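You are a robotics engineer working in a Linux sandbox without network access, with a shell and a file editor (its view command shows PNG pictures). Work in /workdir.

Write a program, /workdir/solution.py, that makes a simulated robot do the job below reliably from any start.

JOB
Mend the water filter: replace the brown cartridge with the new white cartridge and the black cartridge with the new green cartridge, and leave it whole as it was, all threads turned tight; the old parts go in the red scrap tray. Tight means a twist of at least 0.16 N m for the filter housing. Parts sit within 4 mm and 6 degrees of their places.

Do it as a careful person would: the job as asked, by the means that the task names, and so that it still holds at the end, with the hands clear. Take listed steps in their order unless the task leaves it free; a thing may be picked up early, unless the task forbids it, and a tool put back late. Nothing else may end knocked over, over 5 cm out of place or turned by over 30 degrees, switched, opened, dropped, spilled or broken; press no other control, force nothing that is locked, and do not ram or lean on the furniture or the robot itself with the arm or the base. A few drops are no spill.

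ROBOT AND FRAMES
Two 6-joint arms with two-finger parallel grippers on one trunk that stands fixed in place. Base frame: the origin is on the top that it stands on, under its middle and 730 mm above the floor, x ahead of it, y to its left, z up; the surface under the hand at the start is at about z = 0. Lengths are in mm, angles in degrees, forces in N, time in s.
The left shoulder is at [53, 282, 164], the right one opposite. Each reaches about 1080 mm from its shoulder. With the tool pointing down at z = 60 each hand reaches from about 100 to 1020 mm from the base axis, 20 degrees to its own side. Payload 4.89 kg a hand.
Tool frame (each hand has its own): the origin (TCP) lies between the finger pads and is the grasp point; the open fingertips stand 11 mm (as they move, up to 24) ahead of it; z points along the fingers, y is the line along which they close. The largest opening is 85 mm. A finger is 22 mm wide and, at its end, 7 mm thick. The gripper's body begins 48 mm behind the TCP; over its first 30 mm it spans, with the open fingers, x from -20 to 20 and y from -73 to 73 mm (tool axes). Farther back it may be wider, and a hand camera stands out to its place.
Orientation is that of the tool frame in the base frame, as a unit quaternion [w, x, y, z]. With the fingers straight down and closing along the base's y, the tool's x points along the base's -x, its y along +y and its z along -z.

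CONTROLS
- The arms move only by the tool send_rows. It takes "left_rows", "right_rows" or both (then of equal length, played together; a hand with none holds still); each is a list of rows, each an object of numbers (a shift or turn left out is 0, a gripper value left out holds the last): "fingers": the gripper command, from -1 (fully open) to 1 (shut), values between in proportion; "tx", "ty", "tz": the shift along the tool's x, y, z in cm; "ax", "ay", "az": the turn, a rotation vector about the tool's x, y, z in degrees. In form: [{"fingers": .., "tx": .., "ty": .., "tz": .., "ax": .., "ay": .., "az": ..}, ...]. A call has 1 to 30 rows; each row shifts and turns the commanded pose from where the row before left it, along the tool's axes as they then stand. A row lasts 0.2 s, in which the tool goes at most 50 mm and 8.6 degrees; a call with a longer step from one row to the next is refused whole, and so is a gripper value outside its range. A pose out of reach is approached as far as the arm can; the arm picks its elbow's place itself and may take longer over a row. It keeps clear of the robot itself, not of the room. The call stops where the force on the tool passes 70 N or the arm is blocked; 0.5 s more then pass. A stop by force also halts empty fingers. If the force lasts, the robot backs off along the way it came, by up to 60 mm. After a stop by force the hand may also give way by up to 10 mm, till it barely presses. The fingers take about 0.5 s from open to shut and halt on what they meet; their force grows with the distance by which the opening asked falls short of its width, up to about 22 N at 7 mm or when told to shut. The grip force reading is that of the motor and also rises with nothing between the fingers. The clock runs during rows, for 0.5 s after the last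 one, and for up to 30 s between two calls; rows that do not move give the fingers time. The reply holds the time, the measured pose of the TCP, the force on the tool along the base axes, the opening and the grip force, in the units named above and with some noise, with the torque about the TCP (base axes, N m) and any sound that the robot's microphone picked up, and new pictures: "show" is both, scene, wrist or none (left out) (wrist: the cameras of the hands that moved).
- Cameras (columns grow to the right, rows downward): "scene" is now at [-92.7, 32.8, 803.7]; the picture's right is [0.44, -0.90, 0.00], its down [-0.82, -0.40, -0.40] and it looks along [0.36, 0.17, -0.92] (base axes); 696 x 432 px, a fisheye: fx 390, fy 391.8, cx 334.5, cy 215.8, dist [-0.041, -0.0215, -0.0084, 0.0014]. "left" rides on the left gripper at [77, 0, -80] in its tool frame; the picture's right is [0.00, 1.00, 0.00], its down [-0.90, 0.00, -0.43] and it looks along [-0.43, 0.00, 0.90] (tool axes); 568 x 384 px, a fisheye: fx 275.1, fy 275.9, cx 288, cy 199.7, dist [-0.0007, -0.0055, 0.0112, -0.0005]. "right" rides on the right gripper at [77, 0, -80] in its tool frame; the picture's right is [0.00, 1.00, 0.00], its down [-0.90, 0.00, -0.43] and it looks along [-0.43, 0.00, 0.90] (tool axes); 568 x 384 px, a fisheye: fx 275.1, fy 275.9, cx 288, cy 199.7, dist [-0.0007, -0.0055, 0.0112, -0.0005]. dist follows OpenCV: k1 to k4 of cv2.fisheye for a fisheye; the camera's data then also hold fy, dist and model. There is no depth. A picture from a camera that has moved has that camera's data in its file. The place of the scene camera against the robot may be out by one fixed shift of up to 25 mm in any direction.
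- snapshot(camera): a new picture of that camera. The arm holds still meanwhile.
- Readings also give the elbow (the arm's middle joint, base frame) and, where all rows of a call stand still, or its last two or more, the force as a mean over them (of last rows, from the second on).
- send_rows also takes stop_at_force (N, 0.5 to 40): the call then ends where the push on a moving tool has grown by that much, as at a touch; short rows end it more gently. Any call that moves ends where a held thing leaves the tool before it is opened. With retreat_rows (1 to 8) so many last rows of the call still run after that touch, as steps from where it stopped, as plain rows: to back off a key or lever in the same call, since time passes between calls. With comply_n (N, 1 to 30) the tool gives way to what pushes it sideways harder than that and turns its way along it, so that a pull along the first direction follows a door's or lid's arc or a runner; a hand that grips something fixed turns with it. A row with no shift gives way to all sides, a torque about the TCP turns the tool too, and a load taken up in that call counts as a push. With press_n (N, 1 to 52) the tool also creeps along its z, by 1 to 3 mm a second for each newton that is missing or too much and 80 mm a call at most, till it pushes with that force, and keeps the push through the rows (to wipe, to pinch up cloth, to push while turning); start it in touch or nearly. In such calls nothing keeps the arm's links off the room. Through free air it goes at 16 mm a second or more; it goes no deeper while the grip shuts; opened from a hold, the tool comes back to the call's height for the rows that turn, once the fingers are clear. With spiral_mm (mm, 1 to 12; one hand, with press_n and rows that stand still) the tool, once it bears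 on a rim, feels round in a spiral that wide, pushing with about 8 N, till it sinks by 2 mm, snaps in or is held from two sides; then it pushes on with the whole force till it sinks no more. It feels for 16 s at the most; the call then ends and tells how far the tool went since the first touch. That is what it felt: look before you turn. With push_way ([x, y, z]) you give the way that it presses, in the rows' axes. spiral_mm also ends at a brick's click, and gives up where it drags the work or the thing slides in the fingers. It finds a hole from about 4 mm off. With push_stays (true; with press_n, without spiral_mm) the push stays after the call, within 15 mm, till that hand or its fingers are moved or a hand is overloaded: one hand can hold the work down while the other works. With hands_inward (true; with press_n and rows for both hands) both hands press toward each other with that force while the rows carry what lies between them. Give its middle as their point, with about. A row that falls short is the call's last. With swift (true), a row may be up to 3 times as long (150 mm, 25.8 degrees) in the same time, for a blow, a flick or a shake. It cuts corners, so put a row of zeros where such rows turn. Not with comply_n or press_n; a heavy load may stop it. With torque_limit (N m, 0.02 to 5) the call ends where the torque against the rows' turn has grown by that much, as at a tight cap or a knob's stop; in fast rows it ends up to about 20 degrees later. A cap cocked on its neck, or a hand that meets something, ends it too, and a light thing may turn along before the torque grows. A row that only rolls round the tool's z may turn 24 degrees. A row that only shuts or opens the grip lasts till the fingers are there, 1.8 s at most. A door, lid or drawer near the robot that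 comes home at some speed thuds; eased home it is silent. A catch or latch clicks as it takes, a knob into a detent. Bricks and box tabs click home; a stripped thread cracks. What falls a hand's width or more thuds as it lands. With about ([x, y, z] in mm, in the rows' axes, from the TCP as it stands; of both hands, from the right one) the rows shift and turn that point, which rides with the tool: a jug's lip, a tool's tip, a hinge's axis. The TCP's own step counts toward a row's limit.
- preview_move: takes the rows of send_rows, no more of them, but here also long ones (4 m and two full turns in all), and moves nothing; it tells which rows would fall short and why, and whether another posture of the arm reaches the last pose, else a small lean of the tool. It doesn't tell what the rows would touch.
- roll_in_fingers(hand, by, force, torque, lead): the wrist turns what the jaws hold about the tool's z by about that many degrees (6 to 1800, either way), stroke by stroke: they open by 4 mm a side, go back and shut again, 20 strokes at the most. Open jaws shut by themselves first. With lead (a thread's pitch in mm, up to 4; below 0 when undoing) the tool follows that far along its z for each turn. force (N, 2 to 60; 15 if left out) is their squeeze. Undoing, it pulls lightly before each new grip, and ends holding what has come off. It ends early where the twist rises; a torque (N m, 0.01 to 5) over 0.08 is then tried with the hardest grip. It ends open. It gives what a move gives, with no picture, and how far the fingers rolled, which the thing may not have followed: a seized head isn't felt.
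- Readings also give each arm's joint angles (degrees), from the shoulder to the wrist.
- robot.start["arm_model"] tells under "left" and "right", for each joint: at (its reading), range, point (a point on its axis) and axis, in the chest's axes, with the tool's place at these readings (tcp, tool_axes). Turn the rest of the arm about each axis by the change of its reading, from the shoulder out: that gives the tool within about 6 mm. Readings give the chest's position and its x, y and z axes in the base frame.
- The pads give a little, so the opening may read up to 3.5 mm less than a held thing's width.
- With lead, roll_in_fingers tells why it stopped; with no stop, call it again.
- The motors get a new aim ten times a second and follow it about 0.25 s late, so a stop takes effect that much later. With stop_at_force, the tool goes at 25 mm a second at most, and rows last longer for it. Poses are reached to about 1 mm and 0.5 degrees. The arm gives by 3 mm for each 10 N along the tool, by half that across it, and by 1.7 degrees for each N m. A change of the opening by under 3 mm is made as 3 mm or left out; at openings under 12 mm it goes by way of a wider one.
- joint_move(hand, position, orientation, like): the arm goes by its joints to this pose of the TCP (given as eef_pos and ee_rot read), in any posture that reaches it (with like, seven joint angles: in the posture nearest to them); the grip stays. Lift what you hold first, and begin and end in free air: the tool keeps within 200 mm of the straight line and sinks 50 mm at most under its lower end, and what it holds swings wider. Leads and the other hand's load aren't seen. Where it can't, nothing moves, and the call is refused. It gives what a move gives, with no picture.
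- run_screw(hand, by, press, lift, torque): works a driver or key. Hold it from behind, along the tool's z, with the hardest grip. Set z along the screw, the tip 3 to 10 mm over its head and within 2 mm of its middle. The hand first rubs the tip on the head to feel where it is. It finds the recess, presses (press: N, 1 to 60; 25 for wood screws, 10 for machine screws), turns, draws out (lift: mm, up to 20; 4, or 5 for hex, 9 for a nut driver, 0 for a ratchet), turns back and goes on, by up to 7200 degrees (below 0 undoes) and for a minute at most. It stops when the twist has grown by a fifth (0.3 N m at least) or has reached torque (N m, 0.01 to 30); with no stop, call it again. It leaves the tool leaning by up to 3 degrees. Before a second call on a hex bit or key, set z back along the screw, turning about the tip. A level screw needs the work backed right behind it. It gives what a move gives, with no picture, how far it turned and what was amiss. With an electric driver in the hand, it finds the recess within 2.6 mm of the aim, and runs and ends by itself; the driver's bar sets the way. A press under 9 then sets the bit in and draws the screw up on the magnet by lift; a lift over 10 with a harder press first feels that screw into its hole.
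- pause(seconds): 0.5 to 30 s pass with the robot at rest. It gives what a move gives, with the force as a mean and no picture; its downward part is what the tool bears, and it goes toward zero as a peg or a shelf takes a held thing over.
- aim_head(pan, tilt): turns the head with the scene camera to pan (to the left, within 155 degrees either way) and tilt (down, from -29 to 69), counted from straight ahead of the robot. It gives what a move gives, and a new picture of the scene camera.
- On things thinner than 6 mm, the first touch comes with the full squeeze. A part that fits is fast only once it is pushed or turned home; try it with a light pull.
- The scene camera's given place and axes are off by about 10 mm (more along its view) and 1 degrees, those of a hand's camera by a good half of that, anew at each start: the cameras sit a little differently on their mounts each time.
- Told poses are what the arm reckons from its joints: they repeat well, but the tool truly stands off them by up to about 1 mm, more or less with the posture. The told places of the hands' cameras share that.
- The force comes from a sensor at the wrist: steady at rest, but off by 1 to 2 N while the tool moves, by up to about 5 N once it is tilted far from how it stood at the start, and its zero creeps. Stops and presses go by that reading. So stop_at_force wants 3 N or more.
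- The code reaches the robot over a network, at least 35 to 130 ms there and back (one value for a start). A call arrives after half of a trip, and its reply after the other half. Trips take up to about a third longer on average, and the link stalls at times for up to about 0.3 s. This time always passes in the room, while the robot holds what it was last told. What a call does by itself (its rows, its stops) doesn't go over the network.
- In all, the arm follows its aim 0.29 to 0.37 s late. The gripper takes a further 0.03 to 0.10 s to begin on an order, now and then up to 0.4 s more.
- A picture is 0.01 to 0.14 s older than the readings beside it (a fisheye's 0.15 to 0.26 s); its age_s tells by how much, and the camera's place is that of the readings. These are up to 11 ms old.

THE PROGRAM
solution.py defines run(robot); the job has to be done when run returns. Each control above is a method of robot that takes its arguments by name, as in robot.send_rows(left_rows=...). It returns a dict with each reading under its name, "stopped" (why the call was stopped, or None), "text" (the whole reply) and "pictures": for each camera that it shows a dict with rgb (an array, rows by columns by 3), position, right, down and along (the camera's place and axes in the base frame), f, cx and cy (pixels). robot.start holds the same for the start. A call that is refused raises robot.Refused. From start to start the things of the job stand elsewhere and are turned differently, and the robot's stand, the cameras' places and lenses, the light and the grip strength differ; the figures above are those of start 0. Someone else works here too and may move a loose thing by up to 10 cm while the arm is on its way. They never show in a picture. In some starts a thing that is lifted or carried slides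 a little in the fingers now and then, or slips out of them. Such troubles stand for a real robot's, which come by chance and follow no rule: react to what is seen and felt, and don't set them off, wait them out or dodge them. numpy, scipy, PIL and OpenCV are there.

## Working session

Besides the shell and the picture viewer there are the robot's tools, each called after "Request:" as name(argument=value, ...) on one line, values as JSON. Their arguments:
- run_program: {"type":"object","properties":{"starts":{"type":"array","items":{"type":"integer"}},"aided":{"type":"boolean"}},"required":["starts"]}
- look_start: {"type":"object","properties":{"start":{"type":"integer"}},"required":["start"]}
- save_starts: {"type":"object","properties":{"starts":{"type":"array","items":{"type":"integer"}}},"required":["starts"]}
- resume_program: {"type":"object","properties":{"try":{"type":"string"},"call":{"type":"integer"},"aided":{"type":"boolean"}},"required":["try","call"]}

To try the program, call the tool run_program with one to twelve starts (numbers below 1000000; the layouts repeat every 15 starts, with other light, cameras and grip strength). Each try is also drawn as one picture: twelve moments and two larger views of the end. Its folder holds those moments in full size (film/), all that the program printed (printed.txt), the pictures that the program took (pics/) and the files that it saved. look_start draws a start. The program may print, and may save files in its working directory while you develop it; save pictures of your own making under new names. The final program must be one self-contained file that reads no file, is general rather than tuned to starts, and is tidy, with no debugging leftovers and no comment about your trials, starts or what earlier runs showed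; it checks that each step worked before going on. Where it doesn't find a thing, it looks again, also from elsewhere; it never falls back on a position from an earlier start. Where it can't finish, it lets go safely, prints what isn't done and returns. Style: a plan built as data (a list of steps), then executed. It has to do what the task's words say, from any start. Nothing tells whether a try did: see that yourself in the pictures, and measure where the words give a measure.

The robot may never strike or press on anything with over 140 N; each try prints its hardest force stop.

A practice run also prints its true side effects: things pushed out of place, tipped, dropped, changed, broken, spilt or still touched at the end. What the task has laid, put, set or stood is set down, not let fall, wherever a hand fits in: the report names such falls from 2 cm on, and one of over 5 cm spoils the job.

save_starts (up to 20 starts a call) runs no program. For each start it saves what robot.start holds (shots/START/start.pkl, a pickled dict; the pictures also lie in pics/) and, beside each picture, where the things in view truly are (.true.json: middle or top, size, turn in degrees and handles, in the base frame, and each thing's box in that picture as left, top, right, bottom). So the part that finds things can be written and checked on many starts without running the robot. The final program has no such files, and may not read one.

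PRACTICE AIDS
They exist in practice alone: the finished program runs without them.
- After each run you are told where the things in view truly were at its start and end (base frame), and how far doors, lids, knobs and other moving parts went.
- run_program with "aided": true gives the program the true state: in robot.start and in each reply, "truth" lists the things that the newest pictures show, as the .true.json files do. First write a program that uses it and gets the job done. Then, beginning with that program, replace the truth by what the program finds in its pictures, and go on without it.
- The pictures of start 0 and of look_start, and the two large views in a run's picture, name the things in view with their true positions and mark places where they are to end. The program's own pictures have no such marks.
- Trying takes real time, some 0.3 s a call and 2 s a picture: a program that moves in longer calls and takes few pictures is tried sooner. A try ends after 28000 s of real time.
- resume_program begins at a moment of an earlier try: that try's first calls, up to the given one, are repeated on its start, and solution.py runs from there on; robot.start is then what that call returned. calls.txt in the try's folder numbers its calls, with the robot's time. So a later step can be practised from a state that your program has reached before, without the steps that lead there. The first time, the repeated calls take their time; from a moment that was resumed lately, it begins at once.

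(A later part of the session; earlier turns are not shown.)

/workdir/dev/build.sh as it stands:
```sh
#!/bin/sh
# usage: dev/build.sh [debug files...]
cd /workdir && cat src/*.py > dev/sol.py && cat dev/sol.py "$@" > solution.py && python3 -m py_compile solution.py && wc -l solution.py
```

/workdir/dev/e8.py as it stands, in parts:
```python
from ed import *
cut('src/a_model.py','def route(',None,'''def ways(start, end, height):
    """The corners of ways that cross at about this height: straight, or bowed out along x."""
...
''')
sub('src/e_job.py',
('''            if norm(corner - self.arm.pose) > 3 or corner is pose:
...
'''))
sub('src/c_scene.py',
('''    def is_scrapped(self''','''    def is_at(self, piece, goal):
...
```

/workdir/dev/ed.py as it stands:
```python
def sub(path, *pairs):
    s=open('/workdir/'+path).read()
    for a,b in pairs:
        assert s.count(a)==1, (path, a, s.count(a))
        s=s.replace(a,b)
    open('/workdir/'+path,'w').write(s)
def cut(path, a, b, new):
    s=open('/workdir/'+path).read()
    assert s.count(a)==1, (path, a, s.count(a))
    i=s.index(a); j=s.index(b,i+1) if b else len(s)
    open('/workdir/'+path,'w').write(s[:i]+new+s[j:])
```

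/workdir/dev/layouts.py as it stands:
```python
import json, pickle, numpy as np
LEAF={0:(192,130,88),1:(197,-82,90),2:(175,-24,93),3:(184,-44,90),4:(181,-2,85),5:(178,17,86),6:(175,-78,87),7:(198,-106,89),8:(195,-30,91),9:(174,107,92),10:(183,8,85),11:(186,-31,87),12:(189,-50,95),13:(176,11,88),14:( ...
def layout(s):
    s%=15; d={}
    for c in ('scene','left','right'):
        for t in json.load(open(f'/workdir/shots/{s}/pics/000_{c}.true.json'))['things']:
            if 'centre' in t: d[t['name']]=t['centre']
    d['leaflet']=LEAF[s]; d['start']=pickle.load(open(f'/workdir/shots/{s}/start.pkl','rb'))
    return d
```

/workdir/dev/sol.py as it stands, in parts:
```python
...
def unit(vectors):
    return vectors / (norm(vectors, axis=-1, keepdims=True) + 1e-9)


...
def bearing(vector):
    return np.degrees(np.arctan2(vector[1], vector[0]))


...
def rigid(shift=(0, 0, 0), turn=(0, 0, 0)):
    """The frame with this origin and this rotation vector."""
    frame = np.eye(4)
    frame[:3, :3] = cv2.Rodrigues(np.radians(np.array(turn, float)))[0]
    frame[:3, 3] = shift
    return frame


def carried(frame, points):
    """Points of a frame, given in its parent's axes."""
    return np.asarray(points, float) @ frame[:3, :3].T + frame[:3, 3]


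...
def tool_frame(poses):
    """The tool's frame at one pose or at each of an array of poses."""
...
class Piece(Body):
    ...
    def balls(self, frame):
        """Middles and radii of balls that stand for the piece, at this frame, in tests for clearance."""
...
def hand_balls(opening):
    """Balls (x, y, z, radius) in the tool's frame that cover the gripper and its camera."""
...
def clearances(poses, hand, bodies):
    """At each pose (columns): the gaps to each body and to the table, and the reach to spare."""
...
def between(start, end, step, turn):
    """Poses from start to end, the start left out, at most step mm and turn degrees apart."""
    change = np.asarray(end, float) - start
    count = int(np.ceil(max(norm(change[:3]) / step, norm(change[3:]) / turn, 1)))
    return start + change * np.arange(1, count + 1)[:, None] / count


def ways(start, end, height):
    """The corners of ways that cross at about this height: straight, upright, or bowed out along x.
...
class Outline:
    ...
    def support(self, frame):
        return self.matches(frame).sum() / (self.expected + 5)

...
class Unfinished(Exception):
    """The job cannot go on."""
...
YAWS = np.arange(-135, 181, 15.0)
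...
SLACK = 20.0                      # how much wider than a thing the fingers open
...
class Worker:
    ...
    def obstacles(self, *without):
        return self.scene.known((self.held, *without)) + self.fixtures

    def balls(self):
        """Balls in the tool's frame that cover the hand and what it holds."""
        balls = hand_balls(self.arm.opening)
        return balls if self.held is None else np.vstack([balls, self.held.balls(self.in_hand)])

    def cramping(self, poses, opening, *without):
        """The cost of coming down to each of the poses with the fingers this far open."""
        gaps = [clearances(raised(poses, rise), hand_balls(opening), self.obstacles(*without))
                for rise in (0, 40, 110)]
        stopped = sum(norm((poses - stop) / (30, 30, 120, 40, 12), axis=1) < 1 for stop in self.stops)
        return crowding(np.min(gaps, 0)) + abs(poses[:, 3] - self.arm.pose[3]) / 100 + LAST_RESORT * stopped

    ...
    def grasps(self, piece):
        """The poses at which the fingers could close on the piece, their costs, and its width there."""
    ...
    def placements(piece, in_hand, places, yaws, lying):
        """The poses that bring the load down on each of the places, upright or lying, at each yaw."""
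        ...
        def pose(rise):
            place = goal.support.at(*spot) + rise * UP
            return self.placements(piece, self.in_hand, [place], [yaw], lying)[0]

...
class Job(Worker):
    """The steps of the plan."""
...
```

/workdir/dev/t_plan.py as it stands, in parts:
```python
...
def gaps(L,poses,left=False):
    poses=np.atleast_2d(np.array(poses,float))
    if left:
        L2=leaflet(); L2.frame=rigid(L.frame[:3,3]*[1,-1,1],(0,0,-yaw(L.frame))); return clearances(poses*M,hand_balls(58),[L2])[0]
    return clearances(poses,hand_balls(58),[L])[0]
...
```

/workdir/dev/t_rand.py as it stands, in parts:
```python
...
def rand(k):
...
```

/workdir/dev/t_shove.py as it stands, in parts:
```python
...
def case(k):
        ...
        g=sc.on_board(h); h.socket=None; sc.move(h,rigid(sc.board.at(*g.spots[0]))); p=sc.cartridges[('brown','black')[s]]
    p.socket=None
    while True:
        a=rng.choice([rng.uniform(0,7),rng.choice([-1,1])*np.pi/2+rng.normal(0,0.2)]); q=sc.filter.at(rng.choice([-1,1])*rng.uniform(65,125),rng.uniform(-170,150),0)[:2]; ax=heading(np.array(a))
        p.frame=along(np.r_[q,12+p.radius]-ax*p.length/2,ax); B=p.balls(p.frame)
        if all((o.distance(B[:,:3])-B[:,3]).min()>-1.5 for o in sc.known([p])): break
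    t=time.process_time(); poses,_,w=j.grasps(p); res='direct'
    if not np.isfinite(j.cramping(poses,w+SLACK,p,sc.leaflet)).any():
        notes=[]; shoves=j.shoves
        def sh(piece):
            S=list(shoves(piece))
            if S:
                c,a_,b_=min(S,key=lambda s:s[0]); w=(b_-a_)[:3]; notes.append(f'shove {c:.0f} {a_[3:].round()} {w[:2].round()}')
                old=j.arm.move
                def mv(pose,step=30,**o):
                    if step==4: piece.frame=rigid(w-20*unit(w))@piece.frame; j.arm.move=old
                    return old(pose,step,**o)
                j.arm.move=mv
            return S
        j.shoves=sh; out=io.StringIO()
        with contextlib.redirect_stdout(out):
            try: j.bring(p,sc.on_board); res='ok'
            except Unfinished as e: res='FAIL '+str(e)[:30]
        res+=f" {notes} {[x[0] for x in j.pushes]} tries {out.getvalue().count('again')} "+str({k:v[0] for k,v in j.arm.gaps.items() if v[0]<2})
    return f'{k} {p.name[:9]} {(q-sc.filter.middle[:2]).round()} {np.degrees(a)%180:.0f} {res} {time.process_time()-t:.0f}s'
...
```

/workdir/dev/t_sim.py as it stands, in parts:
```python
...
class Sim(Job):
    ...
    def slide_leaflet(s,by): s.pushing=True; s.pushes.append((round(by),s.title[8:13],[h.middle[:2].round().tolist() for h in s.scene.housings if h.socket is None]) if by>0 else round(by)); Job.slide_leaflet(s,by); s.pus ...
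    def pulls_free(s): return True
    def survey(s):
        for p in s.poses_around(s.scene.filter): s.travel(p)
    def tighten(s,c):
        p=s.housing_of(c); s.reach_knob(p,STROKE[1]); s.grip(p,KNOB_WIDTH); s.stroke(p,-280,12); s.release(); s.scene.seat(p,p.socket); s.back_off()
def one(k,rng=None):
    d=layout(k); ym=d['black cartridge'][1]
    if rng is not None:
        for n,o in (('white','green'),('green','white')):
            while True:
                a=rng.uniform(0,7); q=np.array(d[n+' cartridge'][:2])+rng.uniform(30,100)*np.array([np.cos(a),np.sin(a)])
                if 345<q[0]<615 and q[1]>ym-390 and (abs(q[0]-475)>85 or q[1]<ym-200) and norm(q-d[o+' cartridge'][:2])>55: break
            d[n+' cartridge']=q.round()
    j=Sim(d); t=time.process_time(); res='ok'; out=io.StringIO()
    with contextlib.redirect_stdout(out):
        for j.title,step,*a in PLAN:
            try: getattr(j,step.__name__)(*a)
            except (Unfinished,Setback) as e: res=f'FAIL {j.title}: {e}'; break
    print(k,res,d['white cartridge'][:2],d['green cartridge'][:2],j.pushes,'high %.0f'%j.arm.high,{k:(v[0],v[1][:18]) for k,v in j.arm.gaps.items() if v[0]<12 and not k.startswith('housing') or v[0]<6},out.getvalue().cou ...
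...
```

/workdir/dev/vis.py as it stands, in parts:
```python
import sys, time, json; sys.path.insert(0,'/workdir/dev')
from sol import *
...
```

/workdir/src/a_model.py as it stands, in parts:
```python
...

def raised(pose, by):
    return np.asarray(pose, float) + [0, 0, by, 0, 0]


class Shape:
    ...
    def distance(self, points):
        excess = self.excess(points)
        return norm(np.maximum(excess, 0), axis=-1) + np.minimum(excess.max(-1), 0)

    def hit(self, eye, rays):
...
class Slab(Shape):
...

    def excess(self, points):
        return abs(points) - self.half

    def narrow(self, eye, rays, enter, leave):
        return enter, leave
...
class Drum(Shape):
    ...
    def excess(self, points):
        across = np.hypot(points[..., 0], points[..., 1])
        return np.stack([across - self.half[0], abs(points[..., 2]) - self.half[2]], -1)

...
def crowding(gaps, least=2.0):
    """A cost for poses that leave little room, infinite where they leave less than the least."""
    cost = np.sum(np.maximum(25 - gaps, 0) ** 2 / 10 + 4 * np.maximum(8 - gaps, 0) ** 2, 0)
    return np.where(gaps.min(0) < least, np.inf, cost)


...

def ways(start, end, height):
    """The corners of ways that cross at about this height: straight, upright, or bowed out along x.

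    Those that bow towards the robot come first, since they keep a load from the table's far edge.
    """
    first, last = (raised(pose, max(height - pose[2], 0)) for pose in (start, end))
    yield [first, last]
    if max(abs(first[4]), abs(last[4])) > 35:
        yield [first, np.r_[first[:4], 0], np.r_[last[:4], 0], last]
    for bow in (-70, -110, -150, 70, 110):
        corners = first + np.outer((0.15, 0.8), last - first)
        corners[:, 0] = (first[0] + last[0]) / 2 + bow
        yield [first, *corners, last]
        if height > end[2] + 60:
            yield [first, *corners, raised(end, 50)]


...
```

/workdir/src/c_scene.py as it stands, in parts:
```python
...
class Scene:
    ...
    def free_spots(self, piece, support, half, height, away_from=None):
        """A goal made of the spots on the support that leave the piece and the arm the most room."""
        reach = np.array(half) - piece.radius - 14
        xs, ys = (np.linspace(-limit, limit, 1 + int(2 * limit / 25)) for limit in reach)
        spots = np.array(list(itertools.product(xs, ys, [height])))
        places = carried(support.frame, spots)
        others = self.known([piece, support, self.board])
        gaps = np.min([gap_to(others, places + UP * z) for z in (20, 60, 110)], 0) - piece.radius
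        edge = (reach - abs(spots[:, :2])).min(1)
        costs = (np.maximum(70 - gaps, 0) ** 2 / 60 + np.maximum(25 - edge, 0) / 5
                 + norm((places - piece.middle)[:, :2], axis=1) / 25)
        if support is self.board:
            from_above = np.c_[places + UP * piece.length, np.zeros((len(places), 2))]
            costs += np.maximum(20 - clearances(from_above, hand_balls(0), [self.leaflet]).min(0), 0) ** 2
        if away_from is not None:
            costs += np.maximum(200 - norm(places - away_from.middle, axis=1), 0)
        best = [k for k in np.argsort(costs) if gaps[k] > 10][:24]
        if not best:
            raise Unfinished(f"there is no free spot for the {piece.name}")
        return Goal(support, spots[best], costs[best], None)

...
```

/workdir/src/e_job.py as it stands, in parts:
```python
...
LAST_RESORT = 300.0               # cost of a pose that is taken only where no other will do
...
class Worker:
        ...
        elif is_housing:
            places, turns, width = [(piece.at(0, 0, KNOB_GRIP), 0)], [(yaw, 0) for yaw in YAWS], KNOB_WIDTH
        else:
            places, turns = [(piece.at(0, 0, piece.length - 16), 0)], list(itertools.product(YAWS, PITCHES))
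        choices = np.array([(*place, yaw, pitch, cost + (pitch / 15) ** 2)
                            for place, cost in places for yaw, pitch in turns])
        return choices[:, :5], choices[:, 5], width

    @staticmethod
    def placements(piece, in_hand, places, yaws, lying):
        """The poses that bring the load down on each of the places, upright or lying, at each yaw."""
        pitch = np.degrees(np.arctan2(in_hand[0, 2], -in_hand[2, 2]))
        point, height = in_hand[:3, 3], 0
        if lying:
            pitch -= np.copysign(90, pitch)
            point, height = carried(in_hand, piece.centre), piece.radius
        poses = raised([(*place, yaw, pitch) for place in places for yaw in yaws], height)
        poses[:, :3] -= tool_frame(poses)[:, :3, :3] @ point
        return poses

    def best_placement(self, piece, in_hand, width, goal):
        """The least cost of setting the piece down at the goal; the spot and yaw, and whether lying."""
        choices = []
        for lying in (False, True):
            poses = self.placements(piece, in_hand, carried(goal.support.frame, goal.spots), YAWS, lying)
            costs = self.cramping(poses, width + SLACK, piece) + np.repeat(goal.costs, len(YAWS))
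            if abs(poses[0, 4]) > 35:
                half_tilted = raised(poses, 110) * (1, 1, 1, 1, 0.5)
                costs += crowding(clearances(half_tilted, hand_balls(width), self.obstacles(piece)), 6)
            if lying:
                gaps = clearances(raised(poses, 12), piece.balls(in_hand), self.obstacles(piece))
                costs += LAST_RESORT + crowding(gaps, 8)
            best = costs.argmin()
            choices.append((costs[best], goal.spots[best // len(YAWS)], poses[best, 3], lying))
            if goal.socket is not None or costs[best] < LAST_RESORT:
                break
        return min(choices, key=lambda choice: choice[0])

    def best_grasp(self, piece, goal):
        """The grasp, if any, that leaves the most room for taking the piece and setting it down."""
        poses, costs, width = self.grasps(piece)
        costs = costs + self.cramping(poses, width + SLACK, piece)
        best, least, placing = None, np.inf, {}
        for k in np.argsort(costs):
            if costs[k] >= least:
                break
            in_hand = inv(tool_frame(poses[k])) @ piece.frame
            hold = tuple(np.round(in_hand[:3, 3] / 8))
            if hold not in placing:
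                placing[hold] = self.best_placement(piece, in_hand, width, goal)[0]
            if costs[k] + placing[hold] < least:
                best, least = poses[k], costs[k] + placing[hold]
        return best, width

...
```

```bash
cd /workdir && python3 - <<'E'
import sys; sys.path.insert(0,'/workdir/dev')
from ed import *
sub('dev/t_sim.py',("    def pulls_free(s): return True\n",'''    def pulls_free(s): return True
    def shoves(s,piece):
        S=list(Job.shoves(s,piece))
        if S:
            c,a_,b_=min(S,key=lambda s:s[0]); w=(b_-a_)[:3]; s.pushes.append(('shove',w[:2].round().tolist()))
            old=s.arm.move
            def mv(pose,step=30,**o):
                if step==4: piece.frame=rigid(w-20*unit(w))@piece.frame; del s.arm.move
                return old(pose,step,**o)
            s.arm.move=mv
        return S
'''))
cut('dev/t_shove.py',"        notes=[]; shoves","        with contextlib","        notes=j.pushes; out=io.StringIO()\n")
sub('dev/t_shove.py',("{notes} {[x[0] for x in j.pushes]}","{[x if isinstance(x,int) else x[:2] for x in j.pushes]}"))
E
cd dev && cat > t_one.py <<'E'
from t_rand import *
import t_sim
np.set_printoptions(suppress=True,precision=0)
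def w(cls,n):
    f=getattr(cls,n)
    def g(s,*a,**k):
        try: r=f(s,*a,**k)
        except Exception as e: print('  !!',n,e,file=sys.stderr); raise
        print(n,[getattr(x,'name',x) for x in a if not isinstance(x,tuple) and not callable(x) and np.size(x)<9],'->',r,file=sys.stderr); return r
    setattr(cls,n,g)
for n in ('best_grasp','set_down','slide_leaflet','travel'): w(Job,n)
rand(int(sys.argv[1]))
E
python3 t_one.py 59 2>&1 | tail -32 | cut -c1-170; echo; python3 t_one.py 61 2>&1 | grep -v travel | tail -14 | cut -c1-170
```

```text
travel [array([ 387., -199.,  146.,  -30.,    0.])] -> None
travel [array([ 473., -154.,  176.,  -60.,    0.])] -> None
set_down ['white cartridge'] -> None
best_grasp ['housing 1'] -> (array([ 386., -365.,  144.,  -60.,    0.]), 43.0)
travel [array([ 386., -365.,  200.,  -60.,    0.])] -> None
travel [array([ 473., -154.,  304.,  -60.,    0.])] -> None
set_down ['housing 1'] -> None
travel [array([ 473., -154.,  244.,  170.,    0.])] -> None
travel [array([ 475.,  -64.,  236., -110.,    0.])] -> None
travel [array([ 413., -314.,  172.,  150.,    0.])] -> None
set_down ['housing 2'] -> None
best_grasp ['black cartridge'] -> (array([475., -64., 127.,  60.,  15.]), 38)
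travel [array([475., -64., 182.,  60.,  15.])] -> None
travel [array([541., 229., 123., 165.,  15.])] -> None
set_down ['black cartridge'] -> None
  !! travel there is no clear way for the hand
  !! slide_leaflet there is no clear way for the hand
  !! travel there is no clear way for the hand
  !! slide_leaflet there is no clear way for the hand
  !! travel there is no clear way for the hand
  !! slide_leaflet there is no clear way for the hand
  !! travel there is no clear way for the hand
  !! slide_leaflet there is no clear way for the hand
  !! travel there is no clear way for the hand
  !! slide_leaflet there is no clear way for the hand
  !! travel there is no clear way for the hand
  !! slide_leaflet there is no clear way for the hand
  !! travel there is no clear way for the hand
  !! slide_leaflet there is no clear way for the hand
  !! travel there is no clear way for the hand
  !! slide_leaflet there is no clear way for the hand
59 14 FAIL fit the green cartridge: there is no clear way for the hand housing 1 lies at [ 442. -260.] 347 [(60, 'green'), (60, 'green'), (60, 'green'), (60, 'green'), (6

set_down ['white cartridge'] -> None
best_grasp ['white cartridge'] -> (array([ 557., -130.,   40.,  150.,    0.]), 38)
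set_down ['white cartridge'] -> None
best_grasp ['white cartridge'] -> (array([ 557., -130.,   40.,  150.,    0.]), 38)
set_down ['white cartridge'] -> None
best_grasp ['white cartridge'] -> (array([ 557., -130.,   40.,  150.,    0.]), 38)
set_down ['white cartridge'] -> None
best_grasp ['white cartridge'] -> (array([ 557., -130.,   40.,  150.,    0.]), 38)
set_down ['white cartridge'] -> None
best_grasp ['white cartridge'] -> (array([ 557., -130.,   40.,  150.,    0.]), 38)
set_down ['white cartridge'] -> None
best_grasp ['white cartridge'] -> (array([ 557., -130.,   40.,  150.,    0.]), 38)
set_down ['white cartridge'] -> None
61 1 FAIL fit the white cartridge: the white cartridge does not stand where it was put white cartridge lies at [618. -90.] 360  high 92 {} ['the white cartridge does n', 
```

```bash
cd /workdir && python3 - <<'E'
import sys; sys.path.insert(0,'/workdir/dev')
from ed import *
sub('src/c_scene.py',('''        best = [k for k in np.argsort(costs) if gaps[k] > 10][:24]
        if not best:
            raise Unfinished(f"there is no free spot for the {piece.name}")
''','''        free = [k for k in np.argsort(costs) if gaps[k] > 10]
        if not free:
            raise Unfinished(f"there is no free spot for the {piece.name}")
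        best = free[:24] + free[24:120:7]
'''))
E
dev/build.sh; cd dev; cat > t_two.py <<'E'
from t_rand import *
np.set_printoptions(suppress=True,precision=0,linewidth=200)
f=Job.travel
def g(s,p):
    try: f(s,p)
    except Setback:
        B=s.obstacles(); names=[b.name[:8] for b in B]+['table','reach']
        print(names,'\nstart',s.arm.pose,clearances(s.arm.pose,s.balls(),B).T,'\nend',p,clearances(p,s.balls(),B).T,file=sys.stderr)
        for h in (180,260,340,420):
          for c in list(ways(s.arm.pose,p,h))[:3]:
            P=np.vstack(c[:1]+[between(a,b,12,8) for a,b in zip(c,c[1:])]); G=clearances(P,s.balls(),B)
            print(h,[(n,round(x.min()),P[x.argmin()]) for n,x in zip(names,G) if x.min()<4],file=sys.stderr)
        sys.exit()
Job.travel=g
rand(int(sys.argv[1]))
E
python3 t_two.py 59 & python3 t_rand.py 61 62; wait
```

```text
1745 solution.py
61 1 ok white cartridge lies at [618. -90.] 360  high 119 {} ['the white cartridge does n'] 132s['board', 'leaflet', 'scrap tr', 'filter', 'housing ', 'housing ', 'housing ', 'brown ca', 'white ca', 'black ca', 'green ca', 'counter', 'left han', 'table', 'reach'] 
start [541. 229. 150. 165.  15.] [[116.  35.  81.  53. 219. 312. 124.  65. 247.  21. 460. 184. 162. 103.  78.]] 
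end [380.   0. 430.   0.  25.] [[270.  67. 396. 279. 268. 309. 245. 369. 296. 378. 510. 197. 149. 103.  79.]]
180 [('left han', 1, array([446.,  93., 328.,  67.,  21.]))]
180 [('left han', 1, array([391.,  93., 329.,  67.,  21.]))]
180 [('left han', 1, array([351.,  93., 329.,  67.,  21.]))]
260 [('left han', -28, array([455., 106., 351.,  77.,  20.]))]
260 [('left han', -27, array([391., 111., 348.,  80.,  20.]))]
260 [('left han', -27, array([351., 111., 348.,  80.,  20.]))]
340 [('left han', -59, array([477., 137., 376.,  99.,  19.]))]
340 [('left han', -57, array([391., 141., 374., 102.,  19.]))]
340 [('left han', -56, array([351., 131., 379.,  94.,  19.]))]
420 [('leaflet', 0, array([541., 229., 420., 165.,  15.])), ('left han', -81, array([515., 191., 422., 138.,  17.])), ('reach', -23, array([541., 229., 420., 165.,  15.]))]
420 [('leaflet', 0, array([541., 229., 420., 165.,  15.])), ('left han', -91, array([495., 218., 420., 157.,  15.])), ('reach', -23, array([541., 229., 420., 165.,  15.]))]
420 [('leaflet', 0, array([541., 229., 420., 165.,  15.])), ('left han', -91, array([485., 219., 420., 158.,  15.])), ('reach', -23, array([541., 229., 420., 165.,  15.]))]
```

```bash
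cd /workdir && python3 - <<'E'
import sys; sys.path.insert(0,'/workdir/dev')
from ed import *
cut('src/a_model.py','def ways(','    if max(abs(first[4])','''def ways(start, end, height):
    """The corners of ways that cross at about this height: straight, level, upright or bowed along x.

    Those that bow towards the robot come first, since they keep a load from the table's far edge.
    """
    first, last = (raised(pose, max(height - pose[2], 0)) for pose in (start, end))
    yield [first, last]
    if max(start[2], end[2]) > height:
        yield [first, *(raised(pose, height - pose[2]) for pose in (start, end)), last]
''')
E
dev/build.sh; cd dev; (python3 t_rand.py 1 121 2 > /tmp/a.txt 2>&1 & python3 t_rand.py 121 241 2 > /tmp/b.txt 2>&1; wait; cat /tmp/a.txt /tmp/b.txt | grep -v " ok " | cut -c1-260; cat /tmp/a.txt /tmp/b.txt | grep -c " ok ")
```

```text
1747 solution.py
Still running in the background as job /tmp/bash_jobs.1000/0904b0ce98fb (pid 9912).
```

```bash
cat /tmp/a.txt /tmp/b.txt | grep -v " ok " | cut -c1-260; wc -l /tmp/a.txt /tmp/b.txt
```

```text
49 4 FAIL fit the green cartridge: there is no room to take the green cartridge and set it down green cartridge lies at [ 664. -145.] 92 [(120, 'green')] high 97 {} ['there was no room to take '] 8s
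141 6 FAIL unscrew the housing of the bro: the housing 1 does not stand where it was put housing 1 lies at [ 420. -265.] 306  high 0 {} ['the housing 1 does not sta', 'the housing 1 does not sta'] 463s
  44 /tmp/a.txt
  18 /tmp/b.txt
  62 total
```

```bash
kill -- -$(cat /tmp/bash_jobs.1000/0904b0ce98fb/pid); cd /workdir/dev; cat /tmp/a.txt /tmp/b.txt | awk '{print $NF}' | tr '\n' ' '; timeout 200 python3 t_one.py 141 2>&1 | grep -v "^travel" | head -12 | cut -c1-170
```

```text
34s 32s 19s 6s 12s 11s 14s 91s 11s 17s 19s 37s 7s 7s 37s 6s 33s 7s 21s 23s 7s 14s 12s 19s 8s 6s 31s 17s 12s 16s 134s 16s 15s 6s 26s 31s 16s 12s 48s 12s 14s 57s 11s 33s 56s 24s 73s 6s 58s 20s 21s 20s 49s 67s 463s 8s 58s 10s 30s 108s 12s 13s 97s best_grasp ['housing 1'] -> (array([ 430., -279.,   41.,  126.,   30.]), 58)
set_down ['housing 1'] -> None
best_grasp ['housing 1'] -> (array([ 383., -303.,   41.,  105.,   30.]), 58)
set_down ['housing 1'] -> None
best_grasp ['housing 1'] -> (array([ 383., -303.,   41.,  105.,   30.]), 58)
set_down ['housing 1'] -> None
```

```bash
cd /workdir/dev; cat > t_three.py <<'E'
from t_rand import *
import collections
np.set_printoptions(suppress=True,precision=0,linewidth=200)
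f=Job.best_grasp; n=[0]
def g(s,piece,goal):
    n[0]+=1
    if n[0]<2: return f(s,piece,goal)
    P,C,w=s.grasps(piece); C=C+s.cramping(P,w+SLACK,piece); ok=np.isfinite(C)
    E=sys.stderr
    print('piece',piece.middle,bearing(piece.axis),'feasible',sorted({(round(p[3]),round(p[4]),round((p[:3]-piece.middle)@piece.axis)) for p in P[ok]}),file=E)
    B=s.obstacles(piece); names=[b.name[:8] for b in B]+['table','reach']
    for p in P[ok]:
        if abs(p[4])<30 or p[2]>43: continue
        ih=inv(tool_frame(p))@piece.frame
        Q=s.placements(piece,ih,carried(goal.support.frame,goal.spots),YAWS,False)
        G=np.min([clearances(raised(Q,r),hand_balls(w+SLACK),B) for r in (0,40,110)],0)
        H=clearances(raised(Q,110)*(1,1,1,1,.5),hand_balls(w),B)
        k=np.minimum(G.min(0),H.min(0)-4).argmax()
        print(p,'best',Q[k],[(n,round(x)) for n,x in zip(names,G[:,k]) if x<10],[(n,round(x)) for n,x in zip(names,H[:,k]) if x<10],file=E)
    sys.exit()
Job.best_grasp=g
rand(int(sys.argv[1]))
E
timeout 300 python3 t_three.py 141 2>&1 | cut -c1-600
```

```text
piece [ 379. -286.   41.] -75.00000000000001 feasible [(-75, -45, -34), (-75, -45, -17), (-75, -45, 0), (-75, -45, 17), (-75, -45, 34), (-75, -30, -34), (-75, -30, -17), (-75, -30, 0), (-75, -30, 17), (-75, -30, 34), (-75, -15, -34), (-75, -15, -17), (-75, -15, 0), (-75, -15, 17), (-75, -15, 34), (-75, 0, -34), (-75, 0, -17), (105, 0, -34), (105, 0, -17), (105, 15, -34), (105, 15, -17), (105, 15, 0), (105, 15, 17), (105, 15, 34), (105, 30, -34), (105, 30, -17), (105, 30, 0), (105, 30, 17), (105, 30, 34), (105, 45, -34), (105, 45, -17), (105, 45, 0), (105, 45, 17), (105, 45, 34)]
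[ 379. -286.   41.  -75.  -30.] best [ 377.  -58.   75.  -30. -120.] [('board', -32), ('leaflet', -46), ('table', -101), ('reach', 8)] [('leaflet', -12), ('reach', 8)]
[ 379. -286.   41.  -75.  -45.] best [ 379. -286.   75. -105. -135.] [('board', -43), ('leaflet', -52), ('filter', -53), ('housing ', -40), ('brown ca', -12), ('black ca', -30), ('green ca', 8), ('table', -155), ('reach', -100)] []
[ 379. -286.   41.  105.   30.] best [ 379. -286.   75. -135.  120.] [('board', -40), ('leaflet', -13), ('counter', -67), ('table', -101), ('reach', -7)] [('leaflet', -49), ('reach', -46)]
[ 379. -286.   41.  105.   45.] best [ 379. -286.   75. -120.  135.] [('board', -42), ('leaflet', -54), ('counter', -71), ('table', -155)] [('leaflet', -37), ('reach', -11)]
[ 383. -303.   41.  -75.  -30.] best [ 377.  -58.   92.  -30. -120.] [('board', -43), ('leaflet', -43), ('table', -84), ('reach', 8)] [('leaflet', 4), ('reach', 8)]
[ 383. -303.   41.  -75.  -45.] best [ 379. -286.   92. -105. -135.] [('board', -44), ('leaflet', -52), ('filter', -48), ('housing ', -39), ('brown ca', -12), ('black ca', -30), ('green ca', 7), ('table', -138), ('reach', -100)] []
[ 383. -303.   41.  105.   30.] best [ 379. -286.   92. -135.  120.] [('board', -29), ('leaflet', -13), ('counter', -49), ('table', -84), ('reach', -12)] [('leaflet', -48), ('reach', -29)]
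[ 383. -303.   41.  105.   45.] best [ 379. -286.   92. -120.  135.] [('board', -50), ('leaflet', -54), ('counter', -60), ('table', -138)] [('leaflet', -39), ('reach', 4)]
[ 388. -319.   41.  -75.  -30.] best [ 377.  -58.  109.  -30. -120.] [('board', -36), ('leaflet', -44), ('table', -67), ('reach', 8)] [('reach', 8)]
[ 388. -319.   41.  -75.  -45.] best [ 379. -286.  109. -105. -135.] [('board', -42), ('leaflet', -51), ('filter', -63), ('housing ', -39), ('brown ca', -12), ('black ca', -30), ('green ca', 7), ('table', -121), ('reach', -100)] []
[ 388. -319.   41.  105.   30.] best [ 379. -286.  109. -135.  120.] [('board', -18), ('leaflet', -13), ('counter', -47), ('table', -67), ('reach', -15)] [('leaflet', -48), ('reach', -12)]
[ 388. -319.   41.  105.   45.] best [ 379. -286.  109. -120.  135.] [('board', -42), ('leaflet', -54), ('counter', -58), ('table', -121)] [('leaflet', -41)]
[ 375. -270.   41.  -75.  -30.] best [ 377.  -58.   58.  -30. -120.] [('board', -37), ('leaflet', -49), ('table', -118), ('reach', 8)] [('leaflet', -28), ('reach', 8)]
[ 375. -270.   41.  -75.  -45.] best [ 379. -286.   58. -105. -135.] [('board', -36), ('leaflet', -53), ('filter', -56), ('housing ', -41), ('brown ca', -13), ('black ca', -30), ('green ca', 8), ('table', -172), ('reach', -100)] []
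[ 375. -270.   41.  105.   30.] best [ 379. -286.   58. -135.  120.] [('board', -46), ('leaflet', -13), ('counter', -74), ('table', -118), ('reach', -1)] [('leaflet', -49), ('reach', -63)]
[ 375. -270.   41.  105.   45.] best [ 379. -286.   58. -120.  135.] [('board', -39), ('leaflet', -54), ('counter', -72), ('table', -172)] [('leaflet', -34), ('reach', -26)]
[ 370. -253.   41.  -75.  -30.] best [ 377.  -58.   41.  -30. -120.] [('board', -42), ('leaflet', -53), ('table', -135), ('reach', 8)] [('leaflet', -37), ('reach', 8)]
[ 370. -253.   41.  -75.  -45.] best [ 379. -286.   41. -105. -135.] [('board', -43), ('leaflet', -52), ('filter', -61), ('housing ', -27), ('brown ca', -9), ('black ca', -23), ('green ca', 8), ('table', -189), ('reach', -100)] [('housing ', 4)]
[ 370. -253.   41.  105.   30.] best [ 379. -286.   41. -135.  120.] [('board', -34), ('leaflet', -13), ('counter', -76), ('table', -135), ('reach', 6)] [('leaflet', -50), ('reach', -80)]
[ 370. -253.   41.  105.   45.] best [ 379. -286.   41. -135.  135.] [('board', -40), ('leaflet', -53), ('counter', -77), ('table', -189), ('reach', -178)] [('leaflet', -52), ('reach', -78)]
```

```bash
cd /workdir && python3 - <<'E'
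import sys; sys.path.insert(0,'/workdir/dev')
from ed import *
cut('src/e_job.py','    @staticmethod\n    def placements','    def best_grasp','''    @staticmethod
    def placements(piece, in_hand, places, yaws, lying):
        """The poses that bring the load down on each of the places, upright or lying, at each yaw."""
        pitch, point, height = righting_pitch(in_hand), in_hand[:3, 3], 0
        if lying:
            pitch -= np.copysign(90, pitch)
            point, height = carried(in_hand, piece.centre), piece.radius
        poses = raised([(*place, yaw, pitch) for place in places for yaw in yaws], height)
        poses[:, :3] -= tool_frame(poses)[:, :3, :3] @ point
        return poses

    def best_placement(self, piece, in_hand, width, goal):
        """The least cost of setting the piece down at the goal; the spot and yaw, and whether lying.

        One that cannot be stood up with this hold is laid where a better hold can be taken.
        """
        choices = []
        for lying in (False, True):
            poses = self.placements(piece, in_hand, carried(goal.support.frame, goal.spots), YAWS, lying)
            costs = self.cramping(poses, width + SLACK, piece) + np.repeat(goal.costs, len(YAWS))
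            if abs(poses[0, 4]) > 35:
                half_tilted = raised(poses, 110) * (1, 1, 1, 1, 0.5)
                costs += crowding(clearances(half_tilted, hand_balls(width), self.obstacles(piece)), 6)
            if lying:
                gaps = clearances(raised(poses, 12), piece.balls(in_hand), self.obstacles(piece))
                better = poses * (1, 1, 1, 1, 0) - (0, 0, 0, 0, np.copysign(40, righting_pitch(in_hand)))
                costs += LAST_RESORT + crowding(gaps, 8)
                costs += np.minimum(self.cramping(better, width + SLACK, piece), LAST_RESORT)
            best = costs.argmin()
            choices.append((costs[best], goal.spots[best // len(YAWS)], poses[best, 3], lying))
            if goal.socket is not None or costs[best] < LAST_RESORT:
                break
        return min(choices, key=lambda choice: choice[0])

''')
sub('src/a_model.py',('''def raised(pose, by):''','''def righting_pitch(in_hand):
    """The hand's pitch at which a load with this frame in the tool's axes stands upright."""
    return np.degrees(np.arctan2(in_hand[0, 2], -in_hand[2, 2]))


def raised(pose, by):'''))
E
dev/build.sh; cd dev; python3 t_rand.py 141 142 & python3 t_rand.py 61 62; wait; python3 -m cProfile -s cumtime t_rand.py 15 16 | head -30 | cut -c1-130
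```

```text
1756 solution.py
141 6 ok housing 1 lies at [ 420. -265.] 306 [(80, 'white'), -80] high 97 {} ['the housing 1 does not sta'] 75s
61 1 ok white cartridge lies at [618. -90.] 360  high 99 {} ['the white cartridge does n'] 147s
15 0 ok white cartridge lies at [ 522. -230.] 151  high 106 {}  127s
         4204566 function calls (4189336 primitive calls) in 127.527 seconds

   Ordered by: cumulative time

   ncalls  tottime  percall  cumtime  percall filename:lineno(function)
    399/1    0.003    0.000  127.528  127.528 {built-in method builtins.exec}
        1    0.000    0.000  127.528  127.528 t_rand.py:1(<module>)
        1    0.000    0.000  127.115  127.115 t_rand.py:3(rand)
    11/10    0.000    0.000  126.903   12.690 sol.py:1429(persist)
      9/8    0.000    0.000  126.877   15.860 sol.py:1526(bring)
     10/9    0.000    0.000  126.877   14.097 sol.py:1528(action)
     1025    0.775    0.001  126.277    0.123 sol.py:410(clearances)
       85    0.082    0.001  123.668    1.455 sol.py:1300(best_placement)
       10    0.000    0.000  123.305   12.330 sol.py:1609(take)
        8    0.000    0.000  123.243   15.405 sol.py:1516(take)
        8    0.004    0.001  121.924   15.241 sol.py:1323(best_grasp)
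    12403    0.507    0.000  120.953    0.010 sol.py:215(distance)
        2    0.000    0.000  119.930   59.965 sol.py:1649(fit_new)
    44397    4.301    0.000  102.655    0.002 sol.py:102(distance)
      225    0.289    0.001  100.860    0.448 sol.py:1186(cramping)
   125970   82.119    0.001   82.119    0.001 {method 'reduce' of 'numpy.ufunc' objects}
    44405    0.047    0.000   57.101    0.001 {method 'max' of 'numpy.ndarray' objects}
    44405    0.026    0.000   57.055    0.001 _methods.py:41(_amax)
    51308    4.426    0.000   27.409    0.001 _linalg.py:2623(norm)
    44895   14.867    0.000   14.888    0.000 sol.py:52(carried)
    28054    8.370    0.000   10.076    0.000 sol.py:157(excess)
        2    0.000    0.000    5.071    2.535 sol.py:1640(scrap)
    16343    3.441    0.000    3.863    0.000 sol.py:137(excess)
        9    0.000    0.000    3.521    0.391 sol.py:1389(set_down)
```

```bash
cd /workdir && python3 - <<'E'
import sys; sys.path.insert(0,'/workdir/dev')
from ed import *
sub('src/a_model.py',('''        excess = self.excess(points)
        return norm(np.maximum(excess, 0), axis=-1) + np.minimum(excess.max(-1), 0)
''','''        excess = self.excess(*np.moveaxis(points, -1, 0))
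        return norm(np.maximum(excess, 0), axis=0) + np.minimum(excess.max(0), 0)
'''),('''    def excess(self, points):
        return abs(points) - self.half
''','''    def excess(self, *coordinates):
        return np.array([abs(coordinate) - half for coordinate, half in zip(coordinates, self.half)])
'''),('''    def excess(self, points):
        across = np.hypot(points[..., 0], points[..., 1])
        return np.stack([across - self.half[0], abs(points[..., 2]) - self.half[2]], -1)
''','''    def excess(self, x, y, z):
        return np.array([np.sqrt(x * x + y * y) - self.half[0], abs(z) - self.half[2]])
'''))
E
dev/build.sh; cd dev; python3 t_rand.py 141 142 & python3 -m cProfile -s tottime t_rand.py 15 16 | head -16 | cut -c1-130; wait
```

```text
1755 solution.py
141 6 ok housing 1 lies at [ 420. -265.] 306 [(80, 'white'), -80] high 97 {} ['the housing 1 does not sta'] 25s
15 0 ok white cartridge lies at [ 522. -230.] 151  high 106 {}  42s
         5050293 function calls (5035066 primitive calls) in 43.291 seconds

   Ordered by: internal time

   ncalls  tottime  percall  cumtime  percall filename:lineno(function)
    44895   15.244    0.000   15.258    0.000 sol.py:52(carried)
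    44397    4.511    0.000   18.024    0.000 sol.py:102(distance)
    51308    4.487    0.000    5.919    0.000 _linalg.py:2623(norm)
   125970    4.408    0.000    4.408    0.000 {method 'reduce' of 'numpy.ufunc' objects}
    28054    3.071    0.000    4.154    0.000 sol.py:157(excess)
     1025    2.129    0.002    2.129    0.002 {built-in method numpy._core._multiarray_umath.c_einsum}
   199907    1.350    0.000    1.350    0.000 {built-in method numpy.array}
    78761    1.326    0.000    1.326    0.000 {built-in method builtins.abs}
     1025    0.787    0.001   41.936    0.041 sol.py:409(clearances)
    38197    0.602    0.000    0.762    0.000 _index_tricks_impl.py:344(__getitem__)
```

```bash
cd /workdir/dev; (timeout 570 python3 t_rand.py 121 241 2 > /tmp/a.txt 2>&1 & timeout 570 python3 t_shove.py 0 60 > /tmp/b.txt 2>&1; wait; grep -v " ok " /tmp/a.txt | cut -c1-260; grep -c " ok " /tmp/a.txt; cut -c1-200 /tmp/b.txt)
```

```text
42
1 housing 1 [ 97. -64.] 93 ok [(120, ''), ('shove', [6.0, -100.0])] tries 3 {} 11s
3 black car [82. 38.] 78 ok [('shove', [17.0, 78.0]), (60, '')] tries 2 {} 31s
4 housing 2 [-94. -32.] 93 ok [('shove', [7.0, -140.0])] tries 1 {} 9s
5 housing 2 [-88. -39.] 95 ok [('shove', [12.0, -140.0])] tries 1 {} 7s
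8 housing 2 [ 87. -79.] 94 ok [(120, ''), ('shove', [6.0, -80.0])] tries 3 {} 4s
10 black car [73. 50.] 93 ok [(120, ''), ('shove', [12.0, -220.0])] tries 2 {} 8s
15 housing 2 [ 88. -96.] 92 ok [('shove', [2.0, -60.0])] tries 1 {} 6s
20 black car [ 81. -73.] 101 ok [(120, ''), ('shove', [15.0, -79.0])] tries 2 {} 15s
22 black car [-69.  -6.] 92 ok [('shove', [-8.0, 220.0])] tries 1 {} 3s
25 black car [-77. 147.] 87 ok [('shove', [3.0, 60.0])] tries 1 {} 2s
29 housing 2 [-95. -83.] 98 ok [('shove', [11.0, -79.0])] tries 1 {} 4s
33 housing 2 [87. 72.] 90 ok [(120, ''), ('shove', [-1.0, 120.0])] tries 2 {} 6s
35 brown car [ 75. 143.] 96 ok [(120, ''), ('shove', [-6.0, 60.0])] tries 5 {'reach': 0} 14s
38 brown car [ 89. -40.] 89 ok [('shove', [-3.0, -120.0])] tries 2 {} 9s
51 brown car [78. 88.] 104 FAIL there is no room to take the b [(120, '')] tries 1 {} 0s
58 housing 2 [ 81. 134.] 86 ok [(120, ''), ('shove', [4.0, 60.0])] tries 2 {} 3s
direct 44 of 60
```

```bash
cd /workdir && dev/build.sh dev/debug.py dev/x_drops.py
```

```text
1876 solution.py
```

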